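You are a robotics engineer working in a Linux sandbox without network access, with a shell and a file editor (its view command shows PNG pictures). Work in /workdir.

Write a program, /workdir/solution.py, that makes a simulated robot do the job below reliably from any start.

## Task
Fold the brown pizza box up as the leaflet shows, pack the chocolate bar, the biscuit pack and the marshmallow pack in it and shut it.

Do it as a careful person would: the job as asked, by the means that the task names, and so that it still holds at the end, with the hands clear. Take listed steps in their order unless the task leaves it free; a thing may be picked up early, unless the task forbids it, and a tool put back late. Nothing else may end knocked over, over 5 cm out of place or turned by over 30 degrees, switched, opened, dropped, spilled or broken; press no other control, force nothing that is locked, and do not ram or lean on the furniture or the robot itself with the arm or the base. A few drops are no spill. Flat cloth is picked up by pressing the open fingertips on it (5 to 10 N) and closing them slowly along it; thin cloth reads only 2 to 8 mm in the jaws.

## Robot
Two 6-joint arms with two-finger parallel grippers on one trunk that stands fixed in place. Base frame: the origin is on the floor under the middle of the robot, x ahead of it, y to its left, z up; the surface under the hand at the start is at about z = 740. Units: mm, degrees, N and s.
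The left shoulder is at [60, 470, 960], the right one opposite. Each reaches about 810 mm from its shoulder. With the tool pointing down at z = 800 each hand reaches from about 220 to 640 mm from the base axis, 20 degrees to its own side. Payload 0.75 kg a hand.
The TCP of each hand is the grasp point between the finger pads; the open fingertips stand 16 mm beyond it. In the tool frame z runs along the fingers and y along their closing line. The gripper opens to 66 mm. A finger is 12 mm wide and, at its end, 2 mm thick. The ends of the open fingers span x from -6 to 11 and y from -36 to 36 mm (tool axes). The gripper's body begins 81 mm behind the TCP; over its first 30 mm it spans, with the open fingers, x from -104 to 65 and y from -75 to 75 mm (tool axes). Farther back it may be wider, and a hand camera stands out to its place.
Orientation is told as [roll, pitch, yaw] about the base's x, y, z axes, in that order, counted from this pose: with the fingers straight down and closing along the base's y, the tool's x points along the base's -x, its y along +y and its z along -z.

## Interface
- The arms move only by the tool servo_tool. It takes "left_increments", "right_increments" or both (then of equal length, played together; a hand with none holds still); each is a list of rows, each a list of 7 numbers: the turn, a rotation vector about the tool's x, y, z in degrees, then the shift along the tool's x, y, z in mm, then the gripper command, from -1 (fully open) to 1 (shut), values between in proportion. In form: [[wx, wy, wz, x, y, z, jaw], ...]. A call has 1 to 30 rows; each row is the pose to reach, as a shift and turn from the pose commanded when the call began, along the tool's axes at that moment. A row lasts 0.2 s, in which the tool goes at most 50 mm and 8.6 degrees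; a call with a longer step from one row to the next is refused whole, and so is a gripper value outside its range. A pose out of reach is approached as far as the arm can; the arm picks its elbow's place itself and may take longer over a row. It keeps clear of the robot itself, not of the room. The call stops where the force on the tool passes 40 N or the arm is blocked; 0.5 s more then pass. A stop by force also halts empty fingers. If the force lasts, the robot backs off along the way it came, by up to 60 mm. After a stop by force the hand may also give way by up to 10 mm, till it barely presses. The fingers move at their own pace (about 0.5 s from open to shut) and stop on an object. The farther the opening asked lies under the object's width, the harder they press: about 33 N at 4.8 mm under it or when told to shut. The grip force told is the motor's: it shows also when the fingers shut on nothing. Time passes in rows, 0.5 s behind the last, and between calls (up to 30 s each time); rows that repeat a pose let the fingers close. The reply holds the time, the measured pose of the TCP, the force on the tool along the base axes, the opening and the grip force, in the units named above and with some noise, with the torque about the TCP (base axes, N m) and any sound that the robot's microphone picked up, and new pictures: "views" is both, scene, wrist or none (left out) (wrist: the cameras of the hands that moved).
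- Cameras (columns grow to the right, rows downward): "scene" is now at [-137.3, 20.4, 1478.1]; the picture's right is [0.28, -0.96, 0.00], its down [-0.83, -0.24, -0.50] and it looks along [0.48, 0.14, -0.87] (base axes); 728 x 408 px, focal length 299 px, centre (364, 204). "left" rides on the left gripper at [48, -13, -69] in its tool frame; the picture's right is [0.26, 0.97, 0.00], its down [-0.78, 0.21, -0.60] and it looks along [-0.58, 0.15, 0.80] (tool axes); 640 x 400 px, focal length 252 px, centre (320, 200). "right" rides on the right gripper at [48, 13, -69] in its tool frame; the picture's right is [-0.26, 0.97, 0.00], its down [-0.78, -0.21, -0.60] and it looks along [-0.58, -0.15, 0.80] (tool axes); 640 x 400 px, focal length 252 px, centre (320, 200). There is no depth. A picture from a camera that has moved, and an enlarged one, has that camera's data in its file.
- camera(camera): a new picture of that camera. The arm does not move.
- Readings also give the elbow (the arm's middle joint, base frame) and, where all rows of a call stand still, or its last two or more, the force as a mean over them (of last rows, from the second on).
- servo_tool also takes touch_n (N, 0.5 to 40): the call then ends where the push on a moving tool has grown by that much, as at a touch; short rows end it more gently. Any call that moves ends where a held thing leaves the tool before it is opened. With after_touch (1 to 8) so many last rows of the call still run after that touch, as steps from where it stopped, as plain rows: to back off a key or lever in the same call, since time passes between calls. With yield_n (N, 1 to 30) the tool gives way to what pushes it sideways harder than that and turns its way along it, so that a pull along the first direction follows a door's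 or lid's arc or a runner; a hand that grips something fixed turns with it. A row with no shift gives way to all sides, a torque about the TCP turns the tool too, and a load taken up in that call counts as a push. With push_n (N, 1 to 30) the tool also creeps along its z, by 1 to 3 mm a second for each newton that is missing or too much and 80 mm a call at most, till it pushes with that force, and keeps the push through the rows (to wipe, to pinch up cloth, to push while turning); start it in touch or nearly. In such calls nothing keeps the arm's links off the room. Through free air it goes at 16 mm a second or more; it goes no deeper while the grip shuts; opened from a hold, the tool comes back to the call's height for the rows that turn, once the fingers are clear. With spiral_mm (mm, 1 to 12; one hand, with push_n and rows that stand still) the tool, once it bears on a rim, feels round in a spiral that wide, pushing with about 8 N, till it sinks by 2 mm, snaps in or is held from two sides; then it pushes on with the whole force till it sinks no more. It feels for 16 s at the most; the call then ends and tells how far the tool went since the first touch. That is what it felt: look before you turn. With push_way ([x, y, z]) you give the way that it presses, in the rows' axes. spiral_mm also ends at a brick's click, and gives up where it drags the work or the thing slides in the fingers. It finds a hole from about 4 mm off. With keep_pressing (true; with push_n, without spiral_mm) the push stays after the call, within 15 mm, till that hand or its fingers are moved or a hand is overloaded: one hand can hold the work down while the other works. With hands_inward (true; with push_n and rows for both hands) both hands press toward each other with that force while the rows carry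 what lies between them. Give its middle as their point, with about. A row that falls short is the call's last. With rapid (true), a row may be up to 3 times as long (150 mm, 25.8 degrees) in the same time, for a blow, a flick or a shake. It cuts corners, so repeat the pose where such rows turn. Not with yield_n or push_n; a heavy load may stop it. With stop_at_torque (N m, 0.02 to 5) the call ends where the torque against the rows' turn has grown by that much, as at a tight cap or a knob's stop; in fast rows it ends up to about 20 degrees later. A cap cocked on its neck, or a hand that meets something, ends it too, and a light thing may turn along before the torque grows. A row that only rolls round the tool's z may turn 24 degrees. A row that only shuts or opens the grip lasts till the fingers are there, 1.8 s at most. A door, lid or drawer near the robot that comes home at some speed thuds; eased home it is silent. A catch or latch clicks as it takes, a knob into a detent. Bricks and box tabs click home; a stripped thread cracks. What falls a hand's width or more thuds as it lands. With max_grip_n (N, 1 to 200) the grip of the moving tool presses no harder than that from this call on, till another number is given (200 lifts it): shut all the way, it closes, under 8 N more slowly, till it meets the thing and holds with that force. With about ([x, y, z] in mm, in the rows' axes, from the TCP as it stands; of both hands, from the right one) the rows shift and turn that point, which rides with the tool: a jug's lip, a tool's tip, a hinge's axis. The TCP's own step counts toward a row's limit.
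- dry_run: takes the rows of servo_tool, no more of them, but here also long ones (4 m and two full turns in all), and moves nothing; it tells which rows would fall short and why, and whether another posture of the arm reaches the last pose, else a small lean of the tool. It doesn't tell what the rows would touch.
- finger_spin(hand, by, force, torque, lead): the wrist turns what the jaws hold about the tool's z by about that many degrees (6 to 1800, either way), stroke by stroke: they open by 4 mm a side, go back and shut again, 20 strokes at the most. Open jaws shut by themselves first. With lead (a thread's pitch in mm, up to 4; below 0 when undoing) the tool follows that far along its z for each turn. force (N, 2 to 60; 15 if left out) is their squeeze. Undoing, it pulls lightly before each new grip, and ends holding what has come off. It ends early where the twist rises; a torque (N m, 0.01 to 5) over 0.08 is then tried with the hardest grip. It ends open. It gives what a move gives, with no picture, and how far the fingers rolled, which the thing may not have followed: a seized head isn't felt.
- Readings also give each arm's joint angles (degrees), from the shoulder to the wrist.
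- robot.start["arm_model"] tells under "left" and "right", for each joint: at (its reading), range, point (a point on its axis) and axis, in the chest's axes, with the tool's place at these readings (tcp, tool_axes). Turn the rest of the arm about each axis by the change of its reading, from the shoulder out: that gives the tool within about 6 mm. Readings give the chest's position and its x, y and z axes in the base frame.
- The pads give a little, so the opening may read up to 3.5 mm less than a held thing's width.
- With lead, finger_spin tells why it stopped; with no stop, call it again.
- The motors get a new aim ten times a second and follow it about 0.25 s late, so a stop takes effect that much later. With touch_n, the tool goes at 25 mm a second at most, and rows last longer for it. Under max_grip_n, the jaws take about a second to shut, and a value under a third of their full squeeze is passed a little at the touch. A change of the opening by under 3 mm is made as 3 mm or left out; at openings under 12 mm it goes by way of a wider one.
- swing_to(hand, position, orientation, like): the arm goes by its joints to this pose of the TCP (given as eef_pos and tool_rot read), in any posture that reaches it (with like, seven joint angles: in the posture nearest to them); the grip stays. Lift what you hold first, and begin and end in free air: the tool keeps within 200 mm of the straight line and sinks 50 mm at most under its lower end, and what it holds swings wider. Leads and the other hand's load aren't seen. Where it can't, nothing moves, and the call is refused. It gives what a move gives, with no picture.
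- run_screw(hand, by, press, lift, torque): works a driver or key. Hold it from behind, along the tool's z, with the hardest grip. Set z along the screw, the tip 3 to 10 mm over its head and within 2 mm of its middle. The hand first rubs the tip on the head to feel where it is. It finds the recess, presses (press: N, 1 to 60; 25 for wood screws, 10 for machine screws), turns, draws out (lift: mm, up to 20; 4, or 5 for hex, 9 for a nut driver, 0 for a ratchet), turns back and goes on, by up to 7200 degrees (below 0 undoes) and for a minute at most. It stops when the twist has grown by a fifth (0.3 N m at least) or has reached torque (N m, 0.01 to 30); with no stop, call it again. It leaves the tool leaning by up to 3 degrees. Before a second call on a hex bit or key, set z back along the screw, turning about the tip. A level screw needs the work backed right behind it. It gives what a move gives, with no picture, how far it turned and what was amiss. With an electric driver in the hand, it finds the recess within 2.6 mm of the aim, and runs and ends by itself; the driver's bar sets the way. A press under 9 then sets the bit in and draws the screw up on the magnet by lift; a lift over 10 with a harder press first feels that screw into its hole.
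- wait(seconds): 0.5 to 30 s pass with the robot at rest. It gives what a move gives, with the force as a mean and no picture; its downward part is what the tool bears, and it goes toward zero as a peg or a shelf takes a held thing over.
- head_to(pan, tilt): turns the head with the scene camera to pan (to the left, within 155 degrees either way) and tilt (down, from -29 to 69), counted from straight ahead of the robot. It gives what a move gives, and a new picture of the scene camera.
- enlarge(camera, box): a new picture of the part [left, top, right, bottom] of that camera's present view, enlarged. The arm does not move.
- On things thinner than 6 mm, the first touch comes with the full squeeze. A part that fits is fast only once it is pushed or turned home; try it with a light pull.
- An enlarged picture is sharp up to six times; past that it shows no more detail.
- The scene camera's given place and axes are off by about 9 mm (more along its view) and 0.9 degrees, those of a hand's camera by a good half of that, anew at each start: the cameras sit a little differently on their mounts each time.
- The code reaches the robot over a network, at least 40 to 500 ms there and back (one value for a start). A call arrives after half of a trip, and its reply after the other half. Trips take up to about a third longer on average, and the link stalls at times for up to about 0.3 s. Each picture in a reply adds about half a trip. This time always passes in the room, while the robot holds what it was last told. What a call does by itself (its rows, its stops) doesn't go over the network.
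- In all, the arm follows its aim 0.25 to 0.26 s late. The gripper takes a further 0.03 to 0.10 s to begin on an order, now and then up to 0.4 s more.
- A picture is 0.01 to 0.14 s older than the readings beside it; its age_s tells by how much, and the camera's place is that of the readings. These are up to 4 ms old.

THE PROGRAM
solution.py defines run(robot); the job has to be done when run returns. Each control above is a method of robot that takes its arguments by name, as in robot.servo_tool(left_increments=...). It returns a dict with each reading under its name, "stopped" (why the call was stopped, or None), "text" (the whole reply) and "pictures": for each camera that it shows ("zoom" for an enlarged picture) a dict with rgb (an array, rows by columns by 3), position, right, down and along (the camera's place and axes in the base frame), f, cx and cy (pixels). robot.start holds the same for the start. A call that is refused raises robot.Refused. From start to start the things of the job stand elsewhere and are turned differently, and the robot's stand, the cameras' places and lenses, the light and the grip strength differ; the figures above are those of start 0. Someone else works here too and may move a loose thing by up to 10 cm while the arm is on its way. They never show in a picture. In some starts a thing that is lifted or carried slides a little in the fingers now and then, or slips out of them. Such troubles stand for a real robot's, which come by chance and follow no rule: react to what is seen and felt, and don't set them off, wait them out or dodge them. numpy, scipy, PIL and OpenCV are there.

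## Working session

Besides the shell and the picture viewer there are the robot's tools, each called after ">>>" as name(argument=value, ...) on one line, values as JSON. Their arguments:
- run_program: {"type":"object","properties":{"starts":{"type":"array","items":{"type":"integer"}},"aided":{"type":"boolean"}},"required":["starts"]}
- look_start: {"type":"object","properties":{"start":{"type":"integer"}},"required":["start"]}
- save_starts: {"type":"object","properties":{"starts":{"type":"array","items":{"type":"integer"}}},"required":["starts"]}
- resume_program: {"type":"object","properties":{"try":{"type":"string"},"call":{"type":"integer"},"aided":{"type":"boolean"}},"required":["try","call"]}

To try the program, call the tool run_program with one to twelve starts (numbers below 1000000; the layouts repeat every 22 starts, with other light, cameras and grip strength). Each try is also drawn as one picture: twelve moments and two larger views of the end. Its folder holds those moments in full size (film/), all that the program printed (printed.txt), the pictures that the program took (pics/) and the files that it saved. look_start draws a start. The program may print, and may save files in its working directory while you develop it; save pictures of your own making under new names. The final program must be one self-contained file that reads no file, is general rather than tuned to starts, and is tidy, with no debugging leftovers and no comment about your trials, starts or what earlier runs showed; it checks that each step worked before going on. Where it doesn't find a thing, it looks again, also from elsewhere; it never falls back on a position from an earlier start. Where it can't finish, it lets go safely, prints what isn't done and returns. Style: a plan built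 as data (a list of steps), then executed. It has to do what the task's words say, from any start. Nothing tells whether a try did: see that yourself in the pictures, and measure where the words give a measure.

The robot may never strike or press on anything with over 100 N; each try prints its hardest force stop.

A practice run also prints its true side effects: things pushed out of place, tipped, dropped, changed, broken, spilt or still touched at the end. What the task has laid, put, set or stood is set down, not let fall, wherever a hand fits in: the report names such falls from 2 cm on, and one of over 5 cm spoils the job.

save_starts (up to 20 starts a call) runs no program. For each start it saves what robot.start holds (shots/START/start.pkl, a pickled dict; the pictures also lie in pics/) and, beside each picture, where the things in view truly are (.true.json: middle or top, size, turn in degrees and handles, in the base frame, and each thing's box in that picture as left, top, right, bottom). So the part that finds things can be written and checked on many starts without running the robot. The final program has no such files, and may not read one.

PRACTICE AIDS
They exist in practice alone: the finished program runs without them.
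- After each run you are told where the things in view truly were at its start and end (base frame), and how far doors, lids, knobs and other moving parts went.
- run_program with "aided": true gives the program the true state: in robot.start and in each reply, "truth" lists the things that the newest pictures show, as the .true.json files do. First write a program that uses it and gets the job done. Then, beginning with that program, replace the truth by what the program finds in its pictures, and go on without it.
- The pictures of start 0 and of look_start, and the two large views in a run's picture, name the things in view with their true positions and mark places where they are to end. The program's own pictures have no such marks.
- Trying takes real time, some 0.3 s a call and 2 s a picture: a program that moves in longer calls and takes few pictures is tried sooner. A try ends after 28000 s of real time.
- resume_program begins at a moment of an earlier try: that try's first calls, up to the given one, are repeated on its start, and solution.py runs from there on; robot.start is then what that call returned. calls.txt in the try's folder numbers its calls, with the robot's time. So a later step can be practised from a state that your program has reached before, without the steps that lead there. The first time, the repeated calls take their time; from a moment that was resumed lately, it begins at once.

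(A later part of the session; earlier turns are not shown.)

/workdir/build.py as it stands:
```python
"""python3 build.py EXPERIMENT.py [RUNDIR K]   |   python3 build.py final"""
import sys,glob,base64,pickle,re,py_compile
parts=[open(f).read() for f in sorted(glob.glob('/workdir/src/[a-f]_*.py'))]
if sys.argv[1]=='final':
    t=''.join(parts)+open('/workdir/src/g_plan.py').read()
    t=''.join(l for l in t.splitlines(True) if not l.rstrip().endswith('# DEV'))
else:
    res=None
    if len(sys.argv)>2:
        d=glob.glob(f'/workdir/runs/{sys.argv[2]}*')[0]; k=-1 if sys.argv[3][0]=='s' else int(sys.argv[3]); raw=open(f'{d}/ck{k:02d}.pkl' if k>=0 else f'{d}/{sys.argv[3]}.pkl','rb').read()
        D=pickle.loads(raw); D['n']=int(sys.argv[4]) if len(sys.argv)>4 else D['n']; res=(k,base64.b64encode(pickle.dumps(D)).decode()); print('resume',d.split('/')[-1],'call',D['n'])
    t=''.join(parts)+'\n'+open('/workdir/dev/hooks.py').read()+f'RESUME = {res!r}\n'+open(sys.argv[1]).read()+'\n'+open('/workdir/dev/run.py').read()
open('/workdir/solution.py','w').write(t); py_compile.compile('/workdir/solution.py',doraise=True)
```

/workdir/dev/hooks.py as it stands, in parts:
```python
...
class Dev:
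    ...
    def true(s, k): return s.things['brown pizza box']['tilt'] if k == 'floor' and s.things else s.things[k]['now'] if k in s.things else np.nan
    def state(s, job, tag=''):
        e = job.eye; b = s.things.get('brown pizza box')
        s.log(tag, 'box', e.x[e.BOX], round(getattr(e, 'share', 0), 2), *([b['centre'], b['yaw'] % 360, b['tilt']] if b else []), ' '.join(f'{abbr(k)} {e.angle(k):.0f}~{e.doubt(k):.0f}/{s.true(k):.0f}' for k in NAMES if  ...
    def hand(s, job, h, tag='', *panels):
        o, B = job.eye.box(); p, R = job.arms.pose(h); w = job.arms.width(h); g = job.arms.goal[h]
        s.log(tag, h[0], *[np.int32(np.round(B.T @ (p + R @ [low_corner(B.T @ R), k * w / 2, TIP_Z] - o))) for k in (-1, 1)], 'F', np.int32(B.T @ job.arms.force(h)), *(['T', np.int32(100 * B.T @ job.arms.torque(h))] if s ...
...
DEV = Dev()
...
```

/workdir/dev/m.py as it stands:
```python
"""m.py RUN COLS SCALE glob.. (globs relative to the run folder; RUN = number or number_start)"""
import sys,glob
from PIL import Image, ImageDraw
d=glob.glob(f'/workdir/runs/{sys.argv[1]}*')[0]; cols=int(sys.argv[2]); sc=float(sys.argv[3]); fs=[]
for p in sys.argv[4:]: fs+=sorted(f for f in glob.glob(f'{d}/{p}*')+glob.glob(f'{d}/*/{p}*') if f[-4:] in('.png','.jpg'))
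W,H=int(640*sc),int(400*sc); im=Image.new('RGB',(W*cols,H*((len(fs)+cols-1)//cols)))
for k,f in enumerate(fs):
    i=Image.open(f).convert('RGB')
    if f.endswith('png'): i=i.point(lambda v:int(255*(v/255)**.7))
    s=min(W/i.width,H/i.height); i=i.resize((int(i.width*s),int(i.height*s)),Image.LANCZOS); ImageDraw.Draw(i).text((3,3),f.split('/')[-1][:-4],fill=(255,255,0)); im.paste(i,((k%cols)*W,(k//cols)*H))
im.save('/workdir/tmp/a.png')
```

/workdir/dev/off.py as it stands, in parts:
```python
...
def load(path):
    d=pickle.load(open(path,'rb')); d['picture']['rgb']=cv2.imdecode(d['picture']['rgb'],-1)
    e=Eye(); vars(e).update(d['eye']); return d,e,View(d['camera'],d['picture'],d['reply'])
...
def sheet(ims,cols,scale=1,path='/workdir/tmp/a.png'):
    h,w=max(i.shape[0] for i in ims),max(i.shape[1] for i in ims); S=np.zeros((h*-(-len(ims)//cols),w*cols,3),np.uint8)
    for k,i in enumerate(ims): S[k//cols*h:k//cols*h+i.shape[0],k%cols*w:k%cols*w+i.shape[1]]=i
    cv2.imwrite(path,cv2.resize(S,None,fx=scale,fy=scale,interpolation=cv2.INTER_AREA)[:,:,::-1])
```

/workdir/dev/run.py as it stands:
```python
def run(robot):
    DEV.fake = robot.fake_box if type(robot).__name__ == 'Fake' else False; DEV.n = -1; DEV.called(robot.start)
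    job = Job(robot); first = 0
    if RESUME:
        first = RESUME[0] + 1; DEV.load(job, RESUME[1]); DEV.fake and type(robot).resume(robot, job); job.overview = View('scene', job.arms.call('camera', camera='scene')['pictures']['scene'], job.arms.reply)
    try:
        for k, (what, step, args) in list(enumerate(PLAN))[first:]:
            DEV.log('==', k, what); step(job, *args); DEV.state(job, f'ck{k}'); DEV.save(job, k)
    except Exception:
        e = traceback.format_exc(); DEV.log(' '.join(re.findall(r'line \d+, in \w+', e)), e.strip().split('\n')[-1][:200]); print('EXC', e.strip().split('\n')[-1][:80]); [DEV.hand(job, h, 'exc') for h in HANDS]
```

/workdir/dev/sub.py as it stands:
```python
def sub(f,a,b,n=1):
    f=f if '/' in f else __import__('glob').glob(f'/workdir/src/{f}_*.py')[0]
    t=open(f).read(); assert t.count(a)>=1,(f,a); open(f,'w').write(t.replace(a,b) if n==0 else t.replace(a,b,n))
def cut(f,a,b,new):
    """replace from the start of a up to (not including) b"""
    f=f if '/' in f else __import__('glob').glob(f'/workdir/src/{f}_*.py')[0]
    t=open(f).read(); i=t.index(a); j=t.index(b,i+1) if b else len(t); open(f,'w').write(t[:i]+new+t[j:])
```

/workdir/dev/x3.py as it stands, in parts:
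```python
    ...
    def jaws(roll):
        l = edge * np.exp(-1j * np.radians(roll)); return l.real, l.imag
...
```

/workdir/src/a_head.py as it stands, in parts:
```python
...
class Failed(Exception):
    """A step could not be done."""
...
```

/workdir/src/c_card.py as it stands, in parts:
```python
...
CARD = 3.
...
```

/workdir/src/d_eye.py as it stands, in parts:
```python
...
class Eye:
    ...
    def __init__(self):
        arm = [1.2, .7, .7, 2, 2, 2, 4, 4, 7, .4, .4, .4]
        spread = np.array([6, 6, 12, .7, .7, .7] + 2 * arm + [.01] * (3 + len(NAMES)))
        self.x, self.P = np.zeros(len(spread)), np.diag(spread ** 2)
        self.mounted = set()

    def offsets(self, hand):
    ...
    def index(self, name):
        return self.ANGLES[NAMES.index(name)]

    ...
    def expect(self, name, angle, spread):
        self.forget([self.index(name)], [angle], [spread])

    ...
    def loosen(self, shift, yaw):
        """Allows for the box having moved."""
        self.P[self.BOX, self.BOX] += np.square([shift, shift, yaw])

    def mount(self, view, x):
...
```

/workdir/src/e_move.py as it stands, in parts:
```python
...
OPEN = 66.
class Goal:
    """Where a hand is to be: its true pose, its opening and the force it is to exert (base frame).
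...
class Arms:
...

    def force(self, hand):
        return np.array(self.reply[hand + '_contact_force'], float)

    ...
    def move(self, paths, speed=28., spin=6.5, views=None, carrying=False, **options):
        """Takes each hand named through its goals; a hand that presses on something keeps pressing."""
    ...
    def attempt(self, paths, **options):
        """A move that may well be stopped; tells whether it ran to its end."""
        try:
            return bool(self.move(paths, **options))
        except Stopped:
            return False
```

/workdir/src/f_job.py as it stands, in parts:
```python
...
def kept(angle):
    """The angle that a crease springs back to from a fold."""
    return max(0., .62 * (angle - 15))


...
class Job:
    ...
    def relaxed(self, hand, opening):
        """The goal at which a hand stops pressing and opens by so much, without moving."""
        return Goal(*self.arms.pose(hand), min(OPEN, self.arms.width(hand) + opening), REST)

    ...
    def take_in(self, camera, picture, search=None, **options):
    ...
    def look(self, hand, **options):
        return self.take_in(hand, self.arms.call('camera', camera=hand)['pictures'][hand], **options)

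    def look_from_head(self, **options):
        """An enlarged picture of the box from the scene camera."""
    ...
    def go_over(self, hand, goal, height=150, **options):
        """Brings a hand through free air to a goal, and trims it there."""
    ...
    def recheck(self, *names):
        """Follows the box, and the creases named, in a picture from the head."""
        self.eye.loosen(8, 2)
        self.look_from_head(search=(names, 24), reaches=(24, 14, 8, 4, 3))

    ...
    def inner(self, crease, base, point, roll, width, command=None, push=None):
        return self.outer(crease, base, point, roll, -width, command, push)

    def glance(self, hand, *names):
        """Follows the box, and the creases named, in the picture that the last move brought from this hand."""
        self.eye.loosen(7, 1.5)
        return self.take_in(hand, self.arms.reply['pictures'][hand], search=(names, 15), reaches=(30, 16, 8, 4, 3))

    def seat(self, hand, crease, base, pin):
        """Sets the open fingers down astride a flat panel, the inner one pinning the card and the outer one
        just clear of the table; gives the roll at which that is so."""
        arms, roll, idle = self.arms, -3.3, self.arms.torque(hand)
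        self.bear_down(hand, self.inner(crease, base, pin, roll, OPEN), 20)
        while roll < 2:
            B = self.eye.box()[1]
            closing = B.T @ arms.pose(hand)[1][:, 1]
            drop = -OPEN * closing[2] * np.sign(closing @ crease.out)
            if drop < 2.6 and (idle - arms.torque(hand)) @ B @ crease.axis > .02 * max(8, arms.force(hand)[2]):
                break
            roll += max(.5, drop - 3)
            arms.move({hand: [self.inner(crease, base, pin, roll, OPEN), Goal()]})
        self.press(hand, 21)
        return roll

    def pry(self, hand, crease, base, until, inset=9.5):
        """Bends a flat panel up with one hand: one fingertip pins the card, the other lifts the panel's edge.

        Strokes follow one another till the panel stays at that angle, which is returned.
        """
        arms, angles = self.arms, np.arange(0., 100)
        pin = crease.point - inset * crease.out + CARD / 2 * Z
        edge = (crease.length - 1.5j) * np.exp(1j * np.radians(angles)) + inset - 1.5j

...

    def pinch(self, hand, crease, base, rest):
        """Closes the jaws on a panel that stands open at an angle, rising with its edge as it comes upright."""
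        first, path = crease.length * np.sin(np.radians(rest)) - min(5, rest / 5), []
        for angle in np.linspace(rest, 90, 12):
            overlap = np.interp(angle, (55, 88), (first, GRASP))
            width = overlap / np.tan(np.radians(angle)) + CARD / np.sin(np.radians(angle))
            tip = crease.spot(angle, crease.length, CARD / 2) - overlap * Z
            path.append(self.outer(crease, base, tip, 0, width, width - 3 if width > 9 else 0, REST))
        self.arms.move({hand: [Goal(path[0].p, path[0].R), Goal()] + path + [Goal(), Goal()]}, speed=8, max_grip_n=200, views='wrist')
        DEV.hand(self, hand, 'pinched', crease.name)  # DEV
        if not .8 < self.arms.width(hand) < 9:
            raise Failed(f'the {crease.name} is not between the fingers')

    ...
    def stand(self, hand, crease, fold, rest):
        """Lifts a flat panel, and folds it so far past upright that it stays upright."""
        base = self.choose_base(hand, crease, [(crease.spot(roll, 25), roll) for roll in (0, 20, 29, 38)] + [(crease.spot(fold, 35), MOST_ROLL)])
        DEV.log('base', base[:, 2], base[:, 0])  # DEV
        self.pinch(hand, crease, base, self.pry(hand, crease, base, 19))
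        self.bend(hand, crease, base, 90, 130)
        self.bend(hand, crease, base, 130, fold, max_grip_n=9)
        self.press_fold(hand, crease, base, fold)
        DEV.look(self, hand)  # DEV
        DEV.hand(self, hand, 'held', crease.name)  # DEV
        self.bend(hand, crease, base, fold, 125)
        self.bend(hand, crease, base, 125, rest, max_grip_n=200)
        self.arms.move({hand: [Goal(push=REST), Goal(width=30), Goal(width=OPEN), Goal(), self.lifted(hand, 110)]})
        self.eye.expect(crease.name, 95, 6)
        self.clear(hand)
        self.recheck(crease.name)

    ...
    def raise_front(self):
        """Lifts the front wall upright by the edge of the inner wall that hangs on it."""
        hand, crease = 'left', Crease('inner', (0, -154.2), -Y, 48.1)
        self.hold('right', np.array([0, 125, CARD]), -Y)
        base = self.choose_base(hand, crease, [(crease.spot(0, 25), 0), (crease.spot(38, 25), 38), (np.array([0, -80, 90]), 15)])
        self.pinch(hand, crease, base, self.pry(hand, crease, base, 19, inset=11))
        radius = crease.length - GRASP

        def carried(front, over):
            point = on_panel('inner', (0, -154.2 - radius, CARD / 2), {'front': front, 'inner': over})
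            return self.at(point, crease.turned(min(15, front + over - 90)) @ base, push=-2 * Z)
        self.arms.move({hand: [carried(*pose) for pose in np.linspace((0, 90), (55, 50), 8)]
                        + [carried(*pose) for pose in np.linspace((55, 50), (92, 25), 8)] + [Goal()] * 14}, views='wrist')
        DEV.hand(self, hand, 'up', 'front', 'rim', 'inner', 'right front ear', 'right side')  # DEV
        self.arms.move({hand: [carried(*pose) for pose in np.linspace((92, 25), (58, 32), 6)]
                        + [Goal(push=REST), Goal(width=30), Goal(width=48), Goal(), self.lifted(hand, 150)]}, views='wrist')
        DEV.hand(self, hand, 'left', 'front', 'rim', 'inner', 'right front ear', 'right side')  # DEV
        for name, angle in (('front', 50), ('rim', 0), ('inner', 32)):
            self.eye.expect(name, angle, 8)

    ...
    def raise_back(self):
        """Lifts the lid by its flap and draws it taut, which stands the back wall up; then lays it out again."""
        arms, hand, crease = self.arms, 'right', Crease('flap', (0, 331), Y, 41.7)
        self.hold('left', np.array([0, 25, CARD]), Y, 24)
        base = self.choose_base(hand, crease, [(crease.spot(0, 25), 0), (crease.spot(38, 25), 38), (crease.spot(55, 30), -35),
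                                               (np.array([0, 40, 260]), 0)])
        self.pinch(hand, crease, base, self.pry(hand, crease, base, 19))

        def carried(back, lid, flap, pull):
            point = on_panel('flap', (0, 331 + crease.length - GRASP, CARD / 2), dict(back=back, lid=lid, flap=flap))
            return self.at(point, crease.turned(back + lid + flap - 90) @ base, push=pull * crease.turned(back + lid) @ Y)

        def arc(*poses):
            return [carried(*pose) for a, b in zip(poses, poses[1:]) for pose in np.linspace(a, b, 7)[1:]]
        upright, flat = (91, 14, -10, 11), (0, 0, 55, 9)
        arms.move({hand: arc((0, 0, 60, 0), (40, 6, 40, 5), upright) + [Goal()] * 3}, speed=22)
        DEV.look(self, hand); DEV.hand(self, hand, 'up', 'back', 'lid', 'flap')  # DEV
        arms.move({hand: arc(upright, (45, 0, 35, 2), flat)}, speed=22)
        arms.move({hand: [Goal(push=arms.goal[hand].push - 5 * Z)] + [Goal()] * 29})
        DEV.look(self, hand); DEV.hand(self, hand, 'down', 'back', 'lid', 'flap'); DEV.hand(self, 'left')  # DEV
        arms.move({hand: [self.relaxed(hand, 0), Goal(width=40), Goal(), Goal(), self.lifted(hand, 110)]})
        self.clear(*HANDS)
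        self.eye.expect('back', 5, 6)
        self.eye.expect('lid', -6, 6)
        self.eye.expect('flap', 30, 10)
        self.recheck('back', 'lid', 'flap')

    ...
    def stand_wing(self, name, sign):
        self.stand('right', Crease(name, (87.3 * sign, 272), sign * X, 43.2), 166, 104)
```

>>> resume_program(try="057_start14", call=236, aided=true)

```text
start 14: the program ran to its end; ended at 790 s after 84 calls; force stops 0; side effects: none; picture: runs/059_start14/film.png
truly, at the start (base frame, mm): brown pizza box middle [388.0, -53.0, 741.0], turned -176.0 degrees; chocolate bar middle [351.0, 333.0, 748.0], turned -100.0 degrees; brown pizza box inside top [388.0, -54.0, 743.0], turned -176.0 degrees; biscuit pack middle [461.0, 275.0, 751.0], turned -115.0 degrees; marshmallow pack middle [577.0, 292.0, 751.0], turned 71.0 degrees; brown pizza box right side middle [271.0, -61.0, 741.0], turned to 0.0 degrees (shut 90.0, open 0.0); brown pizza box right back ear middle [280.0, -183.0, 741.0], turned to 0.0 degrees (shut 90.0, open 0.0); brown pizza box right front ear middle [262.0, 61.0, 741.0], turned to -0.0 degrees (shut 90.0, open 0.0); brown pizza box front wall middle [379.0, 69.0, 741.0], turned to -0.0 degrees (shut 90.0, open 0.0); brown pizza box back wall middle [397.0, -174.0, 741.0], turned to -0.0 degrees (shut 90.0, open 0.0); brown pizza box wall top middle [376.0, 98.0, 741.0], turned to -0.0 degrees (shut 90.0, open 0.0); brown pizza box inner wall middle [374.0, 127.0, 741.0], turned to 0.0 degrees (shut 90.0, open 0.0); brown pizza box left side middle [505.0, -44.0, 741.0], turned to 0.0 degrees (shut 90.0, open 0.0); brown pizza box right lid wing middle [299.0, -303.0, 741.0], turned to 0.0 degrees (shut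 90.0, open 0.0); brown pizza box left back ear middle [514.0, -165.0, 741.0], turned to 0.0 degrees (shut 90.0, open 0.0); brown pizza box left front ear middle [495.0, 78.0, 741.0], turned to -0.0 degrees (shut 90.0, open 0.0)
truly, at the end (base frame, mm): brown pizza box middle [400.0, -48.0, 742.0], turned 180.0 degrees; chocolate bar middle [351.0, 333.0, 748.0], turned -100.0 degrees; brown pizza box inside top [400.0, -50.0, 743.0], turned 180.0 degrees; biscuit pack middle [461.0, 275.0, 751.0], turned -115.0 degrees; marshmallow pack middle [577.0, 292.0, 751.0], turned 71.0 degrees; brown pizza box right lid wing middle [293.0, -291.0, 745.0], turned to 0.3 degrees (shut 90.0, open 0.0); brown pizza box lid flap middle [400.0, -376.0, 767.0], turned to 97.5 degrees (shut 90.0, open 0.0); brown pizza box lid middle [400.0, -287.0, 745.0], turned to -1.8 degrees (shut 90.0, open 0.0); brown pizza box right back ear middle [337.0, -145.0, 767.0], turned to 83.9 degrees (shut 90.0, open 0.0); brown pizza box back wall middle [400.0, -171.0, 743.0], turned to 2.4 degrees (shut 90.0, open 0.0); brown pizza box left lid wing middle [507.0, -291.0, 745.0], turned to 0.5 degrees (shut 90.0, open 0.0); brown pizza box left back ear middle [463.0, -143.0, 767.0], turned to 86.8 degrees (shut 90.0, open 0.0); brown pizza box right side middle [308.0, -48.0, 767.0], turned to 89.7 degrees (shut 90.0, open 0.0); brown pizza box left side middle [491.0, -48.0, 767.0], turned to 90.2 degrees (shut 90.0, open 0.0); brown pizza box inner wall middle [400.0, 41.0, 767.0], turned to 88.6 degrees (shut 90.0, open 0.0); brown pizza box wall top middle [400.0, 45.0, 792.0], turned to 90.6 degrees (shut 90.0, open 0.0)
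truly, parts that move: brown pizza box right side turns from 90 (shut) to 0 (open) degrees: 0 at the start, 0 to 90.2 on the way, 89.7 at the end; brown pizza box right back ear turns from 90 (shut) to 0 (open) degrees: 0 at the start, 0 to 90.1 on the way, 83.9 at the end; brown pizza box right front ear turns from 90 (shut) to 0 (open) degrees: -0 at the start, -0 to -0 on the way, -0 at the end; brown pizza box front wall turns from 90 (shut) to 0 (open) degrees: -0 at the start, -0 to 89.4 on the way, 89.4 at the end; brown pizza box back wall turns from 90 (shut) to 0 (open) degrees: -0 at the start, -0 to 90.5 on the way, 2.4 at the end; brown pizza box wall top turns from 90 (shut) to 0 (open) degrees: -0 at the start, -0 to 90.8 on the way, 90.6 at the end; brown pizza box inner wall turns from 90 (shut) to 0 (open) degrees: 0 at the start, 0 to 88.6 on the way, 88.6 at the end; brown pizza box left side turns from 90 (shut) to 0 (open) degrees: 0 at the start, 0 to 90.2 on the way, 90.2 at the end
EXC <run_path>.Failed: the right wing is not between the fingers
```

```bash
cd /workdir && ./L 059 170; ls runs/059*/pics | head -40 | tr '\n' ' '
```

```text
237 == 3 back
237 hold [0. 0.5 -0.9] [0. 0.9 0.5] 9.217855540516496
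241 hold l [-32 23 2] [34 23 1] F [-1 3 23] w 65.9 g 0.1
242 rest 0 r [2 383 17] [2 317 18] F [0 0 1] w 65.8 g 0.1 flap 0.2
248 seat -1.4 -30 r [2 384 0] [2 318 2] F [0 0 19] w 65.8 g 0.2 flap 0.2
249 closed 51.3 r [2 371 1] [2 318 2] F [0 0 19] w 52.1 g 8.5 flap 0.1
251 rolled 48.0 r [0 346 24] [1 319 3] F [0 -2 9] w 34.3 g 0.2 flap 0.1
252 rest 0 r [-1 386 23] [0 320 23] F [-3 -1 -3] w 66.0 g 0.1 flap 0.1
258 seat -1.5 -32 r [3 385 0] [2 319 2] F [-1 0 20] w 66.0 g 0.0 flap 0.1
259 closed 51.3 r [3 373 1] [2 319 2] F [0 0 20] w 54.0 g 9.7 flap 0.3
261 rolled 48.0 r [1 346 24] [1 319 3] F [0 -1 9] w 34.5 g 0.1 flap 0.3
262 rest 0 r [-1 385 23] [-1 319 23] F [-3 0 -2] w 66.0 g 0.0 flap 0.3
268 seat -1.6 -32 r [3 384 0] [2 318 2] F [-1 0 20] w 66.0 g 0.0 flap 0.3
269 closed 51.3 r [3 372 1] [2 319 2] F [-1 1 20] w 53.6 g 8.8 flap 0.4
271 rolled 48.0 r [1 346 24] [2 319 3] F [1 0 11] w 34.5 g 0.1 flap 0.7
272 rest 0 r [-1 384 24] [-1 318 24] F [-4 0 -2] w 65.7 g 0.1 flap 0.7
278 seat -1.6 -30 r [2 384 0] [2 318 2] F [-1 0 19] w 65.8 g 0.3 flap 0.7
279 closed 51.3 r [2 372 1] [2 318 2] F [0 0 18] w 54.2 g 8.9 flap 0.9
281 rolled 48.0 r [2 358 32] [1 322 3] F [4 2 17] w 46.5 g 5.4 flap 47.4
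282 rest 22 r [0 384 23] [-1 319 23] F [-4 0 -2] w 65.5 g 0.2 flap 21.4
283 pinched r [0 330 33] [0 328 33] F [3 1 -1] w 2.0 g 32.2 flap 88.1
285 up r [2 46 259] [2 44 259] F [3 6 -12] w 2.0 g 32.7 back 90.5 lid 13.6 flap -7.3
288 down r [0 347 25] [0 346 26] F [0 -2 0] w 2.0 g 32.3 back 1.1 lid -1.3 flap 53.9
288 l [-33 23 1] [33 22 1] F [0 1 25] w 66.0 g 0.1
292 ck3 box [398.4 -55.6 180.1] 0.89 [397.0, -51.0, 742.0] 180.0 0 inner 88~0/88 back 8~1/7 lid -3~2/-1 flap 20~3/19 rbe 84~0/84 lbe 87~0/87
292 == 4 flap
292 base [0. 0. -1.] [1. 0. 0.]
293 rest 5 r [-1 386 22] [-2 320 22] F [0 0 2] w 65.8 g 0.0 flap 19.3
299 seat -1.8 -38 r [1 385 -1] [1 319 2] F [-2 0 22] w 66.0 g 0.3 flap 19.2
300 closed 51.1 r [1 369 0] [1 319 2] F [-1 -1 18] w 49.9 g 5.7 flap 19.2
302 rolled 53.0 r [1 355 27] [1 323 3] F [1 1 16] w 39.6 g 4.5 flap 60.7
303 rest 50 r [-19 387 24] [-18 321 24] F [-4 0 -3] w 66.0 g 0.1 flap 22.3
304 pinched r [-1 331 33] [-1 329 33] F [0 0 -4] w 2.0 g 31.7 flap 88.3
306 bent 130 r [1 312 24] [1 310 22] F [3 2 1] w 1.8 g 32.5 flap 129.2
308 bent 166 r [0 302 9] [0 295 3] F [2 2 17] w 9.1 g 9.4 flap 163.7
309 excess -1.4 r [0 302 9] [0 295 3] F [2 2 17] w 9.1 g 9.4 flap 163.7
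311 held r [0 302 9] [0 295 3] F [2 2 15] w 9.1 g 9.3 flap 163.7
313 bent 125 r [-1 313 24] [-1 311 23] F [-3 -3 0] w 2.5 g 7.7 flap 126.1
315 bent 108 r [-1 320 29] [-1 318 28] F [-2 -1 -1] w 1.8 g 32.1 flap 108.7
318 ck4 box [400.6 -53.4 179.1] 0.51 [400.0, -48.0, 742.0] 180.0 0 inner 88~0/89 back 7~1/2 lid -2~2/-2 flap 107~1/98 rbe 84~0/84 lbe 87~0/87
318 == 5 near wing
318 base [0. 0.3 -0.9] [-0. 0.9 0.3]
319 rest 25 r [78 269 21] [144 269 21] F [-1 0 2] w 65.8 g 0.0 rw 0.3
320 pinched r [87 272 34] [87 272 34] F [2 2 0] w 0.0 g 24.9 rw 0.3
320 line 1147, in run line 1091, in stand_wing line 927, in stand line 887, in pinch <run_path>.Failed: the right wing is not between the fingers
320 exc l [118 -407 242] [95 -469 242] F [0 0 0] w 66.0 g 0.1
320 exc r [87 272 34] [87 272 34] F [2 2 0] w 0.0 g 24.9
289_zoom.json 289_zoom.png 290_scene.json 290_scene.png 295_left.json 295_left.png 295_right.json 295_right.png 305_right.json 305_right.png 306_left.json 306_left.png 306_right.json 306_right.png 315_right.json 315_right.png 316_left.json 316_left.png 316_right.json 316_right.png 326_right.json 326_right.png 327_left.json 327_left.png 327_right.json 327_right.png 336_right.json 336_right.png 337_left.json 337_left.png 337_right.json 337_right.png 339_left.json 339_left.png 339_right.json 339_right.png 341_right.json 341_right.png 344_right.json 344_right.png 
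```

```bash
cd /workdir && ls runs/059*/fit* | tr '\n' ' '; python3 dev/m.py 059 3 0.8 fit282 fit292 fit293 fit303 fit318 fit319
```

```text
runs/059_start14/fit242_right.jpg runs/059_start14/fit252_right.jpg runs/059_start14/fit262_right.jpg runs/059_start14/fit272_right.jpg runs/059_start14/fit282_right.jpg runs/059_start14/fit292_scene.jpg runs/059_start14/fit293_right.jpg runs/059_start14/fit303_right.jpg runs/059_start14/fit318_scene.jpg runs/059_start14/fit319_right.jpg 
```

View /workdir/tmp/a.png

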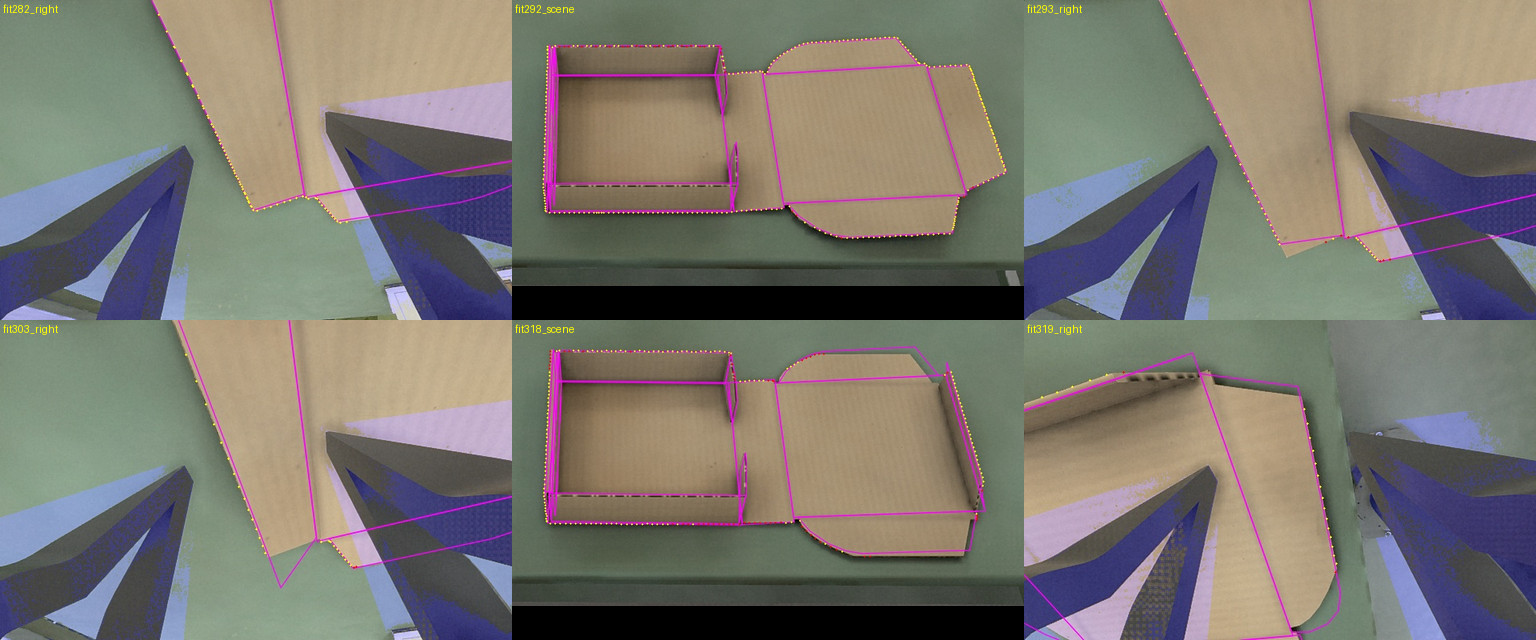

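```bash
cd /workdir
python3 - <<'E'
import sys; sys.path.insert(0,'dev')
from sub import *
sub('d','''        self.mounted = set()
''','''        self.mounted, self.limp = set(), set()
''')
sub('d','''        """Allows for the box having moved."""
        self.P[self.BOX, self.BOX] += np.square([shift, shift, yaw])
''','''        """Allows for the box, and the panels that hang in the air, having moved."""
        self.P[self.BOX, self.BOX] += np.square([shift, shift, yaw])
        for name in self.limp:
            self.P[self.index(name), self.index(name)] += 25
''')
cut('f','    def glance(self','    def seat(','''    def glance(self, hand):
        """Follows the box in a picture from the head, and in the one that the last move brought from this hand."""
        picture = self.arms.reply['pictures'][hand]
        self.recheck()
        return self.take_in(hand, picture, reaches=(8, 4, 3))

''')
cut('f','    def pry(self','    def pinch(','''    def pry(self, hand, crease, base, inset=9.5):
        """Bends a flat panel up with one hand: one fingertip pins the card, the other lifts the panel's edge.

        Strokes follow one another till one ends with the edge still in the jaws. Gives the angle that stays.
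        """
        arms, angles = self.arms, np.arange(0., 100)
        pin = crease.point - inset * crease.out + CARD / 2 * Z
        edge = (crease.length - 1.5j) * np.exp(1j * np.radians(angles)) + inset - 1.5j

        def in_jaws(roll):
            """For each angle of the panel: the opening at its edge, and how far up the finger that lies."""
            local = edge * np.exp(-1j * np.radians(roll))
            return local.real, local.imag

        def goal(roll, width, command=None, push=None):
            return self.inner(crease, base, pin, roll, width, command, push)

        self.go_over(hand, self.inner(crease, base, pin + 25 * Z, 0, OPEN, OPEN), views='wrist')
        for grip in (11, 12, 13, 11, 14, 12, 15, 10, 13, 16):
            self.glance(hand)
            DEV.state(self, 'glanced')  # DEV
            roll = self.seat(hand, crease, base, pin)
            width, height = [v[0] for v in in_jaws(roll)]
            DEV.hand(self, hand, f'seat {roll:.1f} {arms.goal[hand].push[2]:.0f}', crease.name)  # DEV
            arms.move({hand: [goal(roll, width - 2, width - 12), Goal(), Goal(), Goal()]}, max_grip_n=grip)
            DEV.hand(self, hand, f'closed {width:.1f}', crease.name)  # DEV
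            path, push = [], arms.goal[hand].push[2]
            while roll < 37:
                roll += 1.1 if roll < 20 else 2.2
                widths, heights = in_jaws(roll)
                angle = angles[abs(heights - height).argmin()]
                width = np.interp(angle, angles, widths)
                path.append(goal(roll, width - 2, width - 20, push * np.interp(roll, (3, 30), (1, .7)) * Z))
            held = arms.attempt({hand: path + [Goal()]}) and arms.grip(hand) > 2 and arms.width(hand) > width - 14
            DEV.look(self, hand)  # DEV
            DEV.hand(self, hand, f'rolled {angle} {width:.1f}', crease.name)  # DEV
            self.eye.expect(crease.name, kept(angle) if held else 2, 6)
            arms.move({hand: [self.relaxed(hand, 4), Goal(), self.inner(crease, base, pin + 25 * Z, roll, arms.width(hand) + 4),
                              self.inner(crease, base, pin + 25 * Z, roll - 8, OPEN, OPEN), self.inner(crease, base, pin + 25 * Z, 0, OPEN), Goal()]},
                      spin=5, views='wrist')
            if held:
                self.glance(hand)
                DEV.state(self, 'pried')  # DEV
                return kept(angle)
        raise Failed(f'the {crease.name} could not be lifted')

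''')
sub('f','self.pry(hand, crease, base, 19)','self.pry(hand, crease, base)',0)
sub('f','self.pry(hand, crease, base, 19, inset=11)','self.pry(hand, crease, base, inset=11)')
sub('e','''    def force(self, hand):''','''    def grip(self, hand):
        return self.reply[hand + '_grasp_force']

    def force(self, hand):''')
sub('f','''        self.eye.loosen(8, 2)
        self.look_from_head(search=(names, 24), reaches=(24, 14, 8, 4, 3))''','''        self.eye.loosen(6, 1.5)
        self.look_from_head(search=names and (names, 24), reaches=(24, 14, 8, 4, 3))''')
sub('f','''        self.eye.expect('flap', 30, 10)
''','''        self.eye.expect('flap', 22, 8)
        self.eye.limp = {'back', 'lid'}
''')
E
cat > dev/x7.py <<'E'
def fix(job):
    job.eye.limp = {'back', 'lid'}; job.eye.expect('flap', 98, 5); job.recheck(); DEV.state(job, 'fix'); job.stand_wing('right wing', 1)
PLAN = [('fix', None, ())] * 5 + [('near wing', fix, ()), ('far wing', Job.stand_wing, ('left wing', -1))]
E
python3 build.py dev/x7.py 059 4 && python3 dev/fake2.py 14; tail -3 tmp/log.txt | cut -c1-200
```

```text
resume 059_start14 call 318
EXC x.Failed: the right wing could not be lifted
start 14 calls 173 pics 33 s 152  
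491 line 1154, in run line 1144, in fix line 1096, in stand_wing line 931, in stand line 878, in pry x.Failed: the right wing could not be lifted
491 exc l [  47 -333  227] [  47 -399  228] F [0 0 0] w 66.0 g 10
491 exc r [ 78 272  28] [144 272  28] F [0 0 0] w 66.0 g 10
```

```bash
cd /workdir && python3 - <<'E'
import sys; sys.path.insert(0,'dev')
from sub import *
sub('f','''            DEV.look(self, hand)  # DEV
            DEV.hand(self, hand, f'rolled {angle} {width:.1f}''','''            held = held or DEV.fake  # DEV
            DEV.hand(self, hand, f'rolled {angle} {width:.1f}''')
E
python3 build.py dev/x7.py 059 4 && python3 dev/fake2.py 14
```

```text
resume 059_start14 call 318
start 14 calls 68 pics 26 s 86 51r:roll-59,70,-176 52r:roll-61,69,-173 55r:roll-55,70,-180 57r:table743 60r:table743 62r:roll-58,70,-174 64r:roll-55,70,180 7
```

>>> resume_program(try="059_start14", call=318, aided=true)

```text
start 14: the program ran to its end; ended at 902 s after 60 calls; force stops 0; side effects: none; picture: runs/060_start14/film.png
truly, at the start (base frame, mm): brown pizza box middle [388.0, -53.0, 741.0], turned -176.0 degrees; chocolate bar middle [351.0, 333.0, 748.0], turned -100.0 degrees; brown pizza box inside top [388.0, -54.0, 743.0], turned -176.0 degrees; biscuit pack middle [461.0, 275.0, 751.0], turned -115.0 degrees; marshmallow pack middle [577.0, 292.0, 751.0], turned 71.0 degrees; brown pizza box right side middle [271.0, -61.0, 741.0], turned to 0.0 degrees (shut 90.0, open 0.0); brown pizza box right back ear middle [280.0, -183.0, 741.0], turned to 0.0 degrees (shut 90.0, open 0.0); brown pizza box right front ear middle [262.0, 61.0, 741.0], turned to -0.0 degrees (shut 90.0, open 0.0); brown pizza box front wall middle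 [379.0, 69.0, 741.0], turned to -0.0 degrees (shut 90.0, open 0.0); brown pizza box back wall middle [397.0, -174.0, 741.0], turned to -0.0 degrees (shut 90.0, open 0.0); brown pizza box wall top middle [376.0, 98.0, 741.0], turned to -0.0 degrees (shut 90.0, open 0.0); brown pizza box inner wall middle [374.0, 127.0, 741.0], turned to 0.0 degrees (shut 90.0, open 0.0); brown pizza box left side middle [505.0, -44.0, 741.0], turned to 0.0 degrees (shut 90.0, open 0.0); brown pizza box right lid wing middle [299.0, -303.0, 741.0], turned to 0.0 degrees (shut 90.0, open 0.0); brown pizza box left back ear middle [514.0, -165.0, 741.0], turned to 0.0 degrees (shut 90.0, open 0.0); brown pizza box left front ear middle [495.0, 78.0, 741.0], turned to -0.0 degrees (shut 90.0, open 0.0)
truly, at the end (base frame, mm): brown pizza box middle [400.0, -49.0, 742.0], turned 178.0 degrees; chocolate bar middle [351.0, 333.0, 748.0], turned -100.0 degrees; brown pizza box inside top [400.0, -50.0, 743.0], turned 178.0 degrees; biscuit pack middle [461.0, 275.0, 751.0], turned -115.0 degrees; marshmallow pack middle [577.0, 292.0, 751.0], turned 71.0 degrees; brown pizza box lid flap middle [391.0, -376.0, 763.0], turned to 97.3 degrees (shut 90.0, open 0.0); brown pizza box right lid wing middle [308.0, -289.0, 762.0], turned to 96.4 degrees (shut 90.0, open 0.0); brown pizza box lid middle [393.0, -288.0, 742.0], turned to -1.3 degrees (shut 90.0, open 0.0); brown pizza box left lid wing middle [477.0, -294.0, 762.0], turned to 99.4 degrees (shut 90.0, open 0.0); brown pizza box right back ear middle [334.0, -143.0, 767.0], turned to 83.8 degrees (shut 90.0, open 0.0); brown pizza box back wall middle [397.0, -171.0, 742.0], turned to 1.1 degrees (shut 90.0, open 0.0); brown pizza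 box left back ear middle [460.0, -145.0, 767.0], turned to 86.8 degrees (shut 90.0, open 0.0); brown pizza box wall top middle [403.0, 45.0, 792.0], turned to 90.6 degrees (shut 90.0, open 0.0); brown pizza box front wall middle [403.0, 48.0, 767.0], turned to 89.4 degrees (shut 90.0, open 0.0); brown pizza box inner wall middle [402.0, 41.0, 767.0], turned to 88.6 degrees (shut 90.0, open 0.0)
truly, parts that move: brown pizza box right side turns from 90 (shut) to 0 (open) degrees: 0 at the start, 0 to 90.2 on the way, 89.7 at the end; brown pizza box right back ear turns from 90 (shut) to 0 (open) degrees: 0 at the start, 0 to 90.1 on the way, 83.8 at the end; brown pizza box right front ear turns from 90 (shut) to 0 (open) degrees: -0 at the start, -0 to -0 on the way, -0 at the end; brown pizza box front wall turns from 90 (shut) to 0 (open) degrees: -0 at the start, -0 to 89.4 on the way, 89.4 at the end; brown pizza box back wall turns from 90 (shut) to 0 (open) degrees: -0 at the start, -0 to 90.5 on the way, 1.1 at the end; brown pizza box wall top turns from 90 (shut) to 0 (open) degrees: -0 at the start, -0 to 90.8 on the way, 90.6 at the end; brown pizza box inner wall turns from 90 (shut) to 0 (open) degrees: 0 at the start, 0 to 88.6 on the way, 88.6 at the end; brown pizza box left side turns from 90 (shut) to 0 (open) degrees: 0 at the start, 0 to 90.2 on the way, 90.2 at the end
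```

```bash
cd /workdir && ./L 060 170
```

```text
319 == 5 near wing
320 fix box [401.5 -52.9 179.7] 0.85 [400.0, -48.0, 742.0] 180.0 0 inner 88~0/89 back 3~1/2 lid -3~2/-2 flap 99~1/98 rbe 84~0/84 lbe 87~0/87
320 base [0. 0.2 -1. ] [-0. 1. 0.2]
322 glanced box [401.1 -53.3 179.7] 0.84 [400.0, -48.0, 742.0] 180.0 0 inner 88~0/89 back 3~1/2 lid -3~1/-2 flap 99~0/98 rbe 84~0/84 lbe 87~0/87
331 seat -1.8 -56 r [77 272 1] [143 271 -1] F [-3 -1 21] w 66.0 g 0.6 rw 0.3
332 closed 52.8 r [78 272 1] [130 272 -1] F [-2 -1 22] w 52.6 g 6.4 rw 0.3
333 rolled 47.0 49.5 r [78 272 2] [117 272 31] F [7 3 29] w 48.1 g 9.0 rw 48.6
335 pried box [400.7 -52.8 180. ] 0.76 [399.0, -48.0, 742.0] 180.0 0 inner 88~0/89 back 2~1/2 lid -2~1/-2 flap 99~0/97 rbe 84~0/84 rw 20~1/20 lbe 87~0/87
336 pinched r [85 271 34] [87 271 34] F [4 1 1] w 2.0 g 31.9 rw 87.1
338 bent 130 r [65 271 24] [66 271 26] F [4 2 2] w 2.0 g 31.7 rw 127.6
340 bent 166 r [49 271 3] [56 271 9] F [0 0 14] w 9.4 g 9.4 rw 162.8
341 excess -2.1 r [49 271 3] [56 271 9] F [0 0 14] w 9.4 g 9.4 rw 162.8
343 held r [49 271 3] [56 271 9] F [0 0 11] w 9.4 g 10.4 rw 162.7
345 bent 125 r [66 271 23] [68 271 25] F [-5 -2 -3] w 2.5 g 8.4 rw 124.2
347 bent 104 r [77 272 30] [79 272 31] F [-4 -1 -2] w 1.8 g 32.0 rw 104.1
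350 ck5 box [405. -53.7 179.6] 0.86 [404.0, -49.0, 742.0] 180.0 0 inner 88~0/89 back 2~1/2 lid -1~1/-2 flap 99~0/97 rbe 84~0/84 rw 58~1/97 lbe 87~0/87
350 == 6 far wing
350 base [0. 0.3 -0.9] [-0. 0.9 0.3]
352 glanced box [405. -53.8 179.6] 0.58 [404.0, -49.0, 742.0] 180.0 0 inner 88~0/89 back 2~1/2 lid -1~1/-2 flap 99~0/97 rbe 84~0/84 rw 58~0/97 lbe 87~0/87
359 seat -1.8 -38 r [-143 272 -2] [-77 272 0] F [-6 -2 22] w 65.3 g 0.1 lw 0.9
360 closed 52.8 r [-128 272 -2] [-75 273 0] F [-1 -1 20] w 52.5 g 9.1 lw 0.9
361 rolled 47.0 49.5 r [-113 274 27] [-81 274 3] F [-5 -2 10] w 39.5 g 3.5 lw 39.8
363 pried box [402.7 -54. 177.9] 0.74 [402.0, -49.0, 742.0] 178.0 0 inner 88~0/89 flap 99~0/97 rbe 84~0/84 rw 58~0/96 lbe 87~0/87 lw 18~2/17
364 pinched r [-90 274 33] [-85 274 33] F [-6 -2 -2] w 4.9 g 21.2 lw 69.9
366 bent 130 r [-68 272 28] [-66 272 26] F [1 -1 4] w 2.9 g 14.1 lw 124.6
368 bent 166 r [-55 272 8] [-49 272 3] F [-1 1 13] w 8.2 g 9.4 lw 167.0
369 excess -3.0 r [-55 272 8] [-49 272 3] F [-1 1 13] w 8.2 g 9.4 lw 167.0
371 held r [-55 272 8] [-49 272 3] F [0 0 10] w 8.3 g 8.7 lw 167.0
373 bent 125 r [-69 273 27] [-67 273 26] F [0 0 0] w 2.3 g 8.7 lw 126.0
375 bent 104 r [-79 273 32] [-77 273 31] F [1 1 0] w 1.8 g 32.0 lw 104.7
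378 ck6 box [401. -53.8 178. ] 0.9 [400.0, -49.0, 742.0] 178.0 0 inner 88~0/89 back 0~1/1 lid -1~1/-1 flap 99~0/97 rbe 84~0/84 rw 58~0/96 lbe 87~0/87 lw 101~1/99
```

```bash
cd /workdir
cat > /tmp/t.py <<'E'
import sys; sys.path.insert(0,'/workdir/dev')
from off import *
ims=[]
for n in range(22):
    im=cv2.imread(f'/workdir/shots/{n}/pics/000_scene.png')[:,:,::-1]
    T=json.load(open(f'/workdir/shots/{n}/pics/000_scene.true.json'))['things']
    P=[t for t in T if t['name'] in('chocolate bar','biscuit pack','marshmallow pack')]
    k=[k for k in P[0] if 'box' in k][0]
    b=np.array([t[k] for t in P]); c=((b[:,:2].min(0)+b[:,2:].max(0))/2).astype(int)
    x0,y0=max(0,c[0]-80),max(0,c[1]-70); ims.append(cv2.resize(im[y0:y0+140,x0:x0+160],None,fx=1.6,fy=1.6,interpolation=cv2.INTER_CUBIC))
    print(n,[(t['name'][0],t['centre'][:2],t['yaw'],t['size']) for t in P] if n<2 else [(t['name'][0],*map(int,t['centre'][:2]),int(t['yaw'])) for t in P])
sheet(ims,6)
E
python3 /tmp/t.py
```

```text
0 [('c', [315.0, 269.0], -56.0, [125.0, 40.0, 17.0]), ('b', [423.0, 298.0], -69.0, [125.0, 42.0, 22.0]), ('m', [528.0, 350.0], 77.0, [125.0, 44.0, 22.0])]
1 [('c', [323.0, 336.0], 59.0, [125.0, 40.0, 17.0]), ('b', [520.0, 216.0], 3.0, [125.0, 42.0, 22.0]), ('m', [592.0, 326.0], 46.0, [125.0, 44.0, 22.0])]
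2 [('c', 250, 296, -74), ('b', 335, 285, -102), ('m', 497, 266, -69)]
3 [('c', 362, 315, -61), ('b', 511, 312, -92), ('m', 621, 256, 51)]
4 [('c', 315, 324, -45), ('b', 441, 355, 83), ('m', 556, 320, 75)]
5 [('c', 275, 259, -108), ('b', 449, 408, -81), ('m', 431, 251, 173)]
6 [('c', 344, 293, 112), ('b', 452, 337, -85), ('m', 551, 293, 95)]
7 [('c', 562, 355, 2), ('b', 369, 295, -180), ('m', 568, 227, -14)]
8 [('c', 606, 248, -171), ('b', 466, 71, -35), ('m', 650, 111, -110)]
9 [('c', 321, 344, -156), ('b', 450, 285, -88), ('m', 565, 338, 79)]
10 [('c', 308, 230, -3), ('b', 371, 362, -153), ('m', 451, 258, -4)]
11 [('c', 262, 233, -74), ('b', 394, 261, -110), ('m', 570, 267, 161)]
12 [('c', 311, 282, -68), ('b', 531, 270, 97), ('m', 622, 261, -104)]
13 [('c', 381, 236, -177), ('b', 485, 260, -92), ('m', 606, 256, -36)]
14 [('c', 351, 333, -100), ('b', 461, 275, -115), ('m', 577, 292, 71)]
15 [('c', 369, 263, 92), ('b', 543, 279, -107), ('m', 685, 267, 78)]
16 [('c', 338, 309, -86), ('b', 448, 266, -82), ('m', 586, 280, 36)]
17 [('c', 324, 289, -55), ('b', 474, 273, -113), ('m', 650, 206, 102)]
18 [('c', 339, 286, -125), ('b', 578, 252, 89), ('m', 480, 368, 14)]
19 [('c', 323, 265, 82), ('b', 432, 344, -48), ('m', 599, 239, 146)]
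20 [('c', 343, 273, -79), ('b', 470, 279, -135), ('m', 623, 298, -165)]
21 [('c', 395, 243, 85), ('b', 465, 300, -87), ('m', 670, 276, 84)]
```

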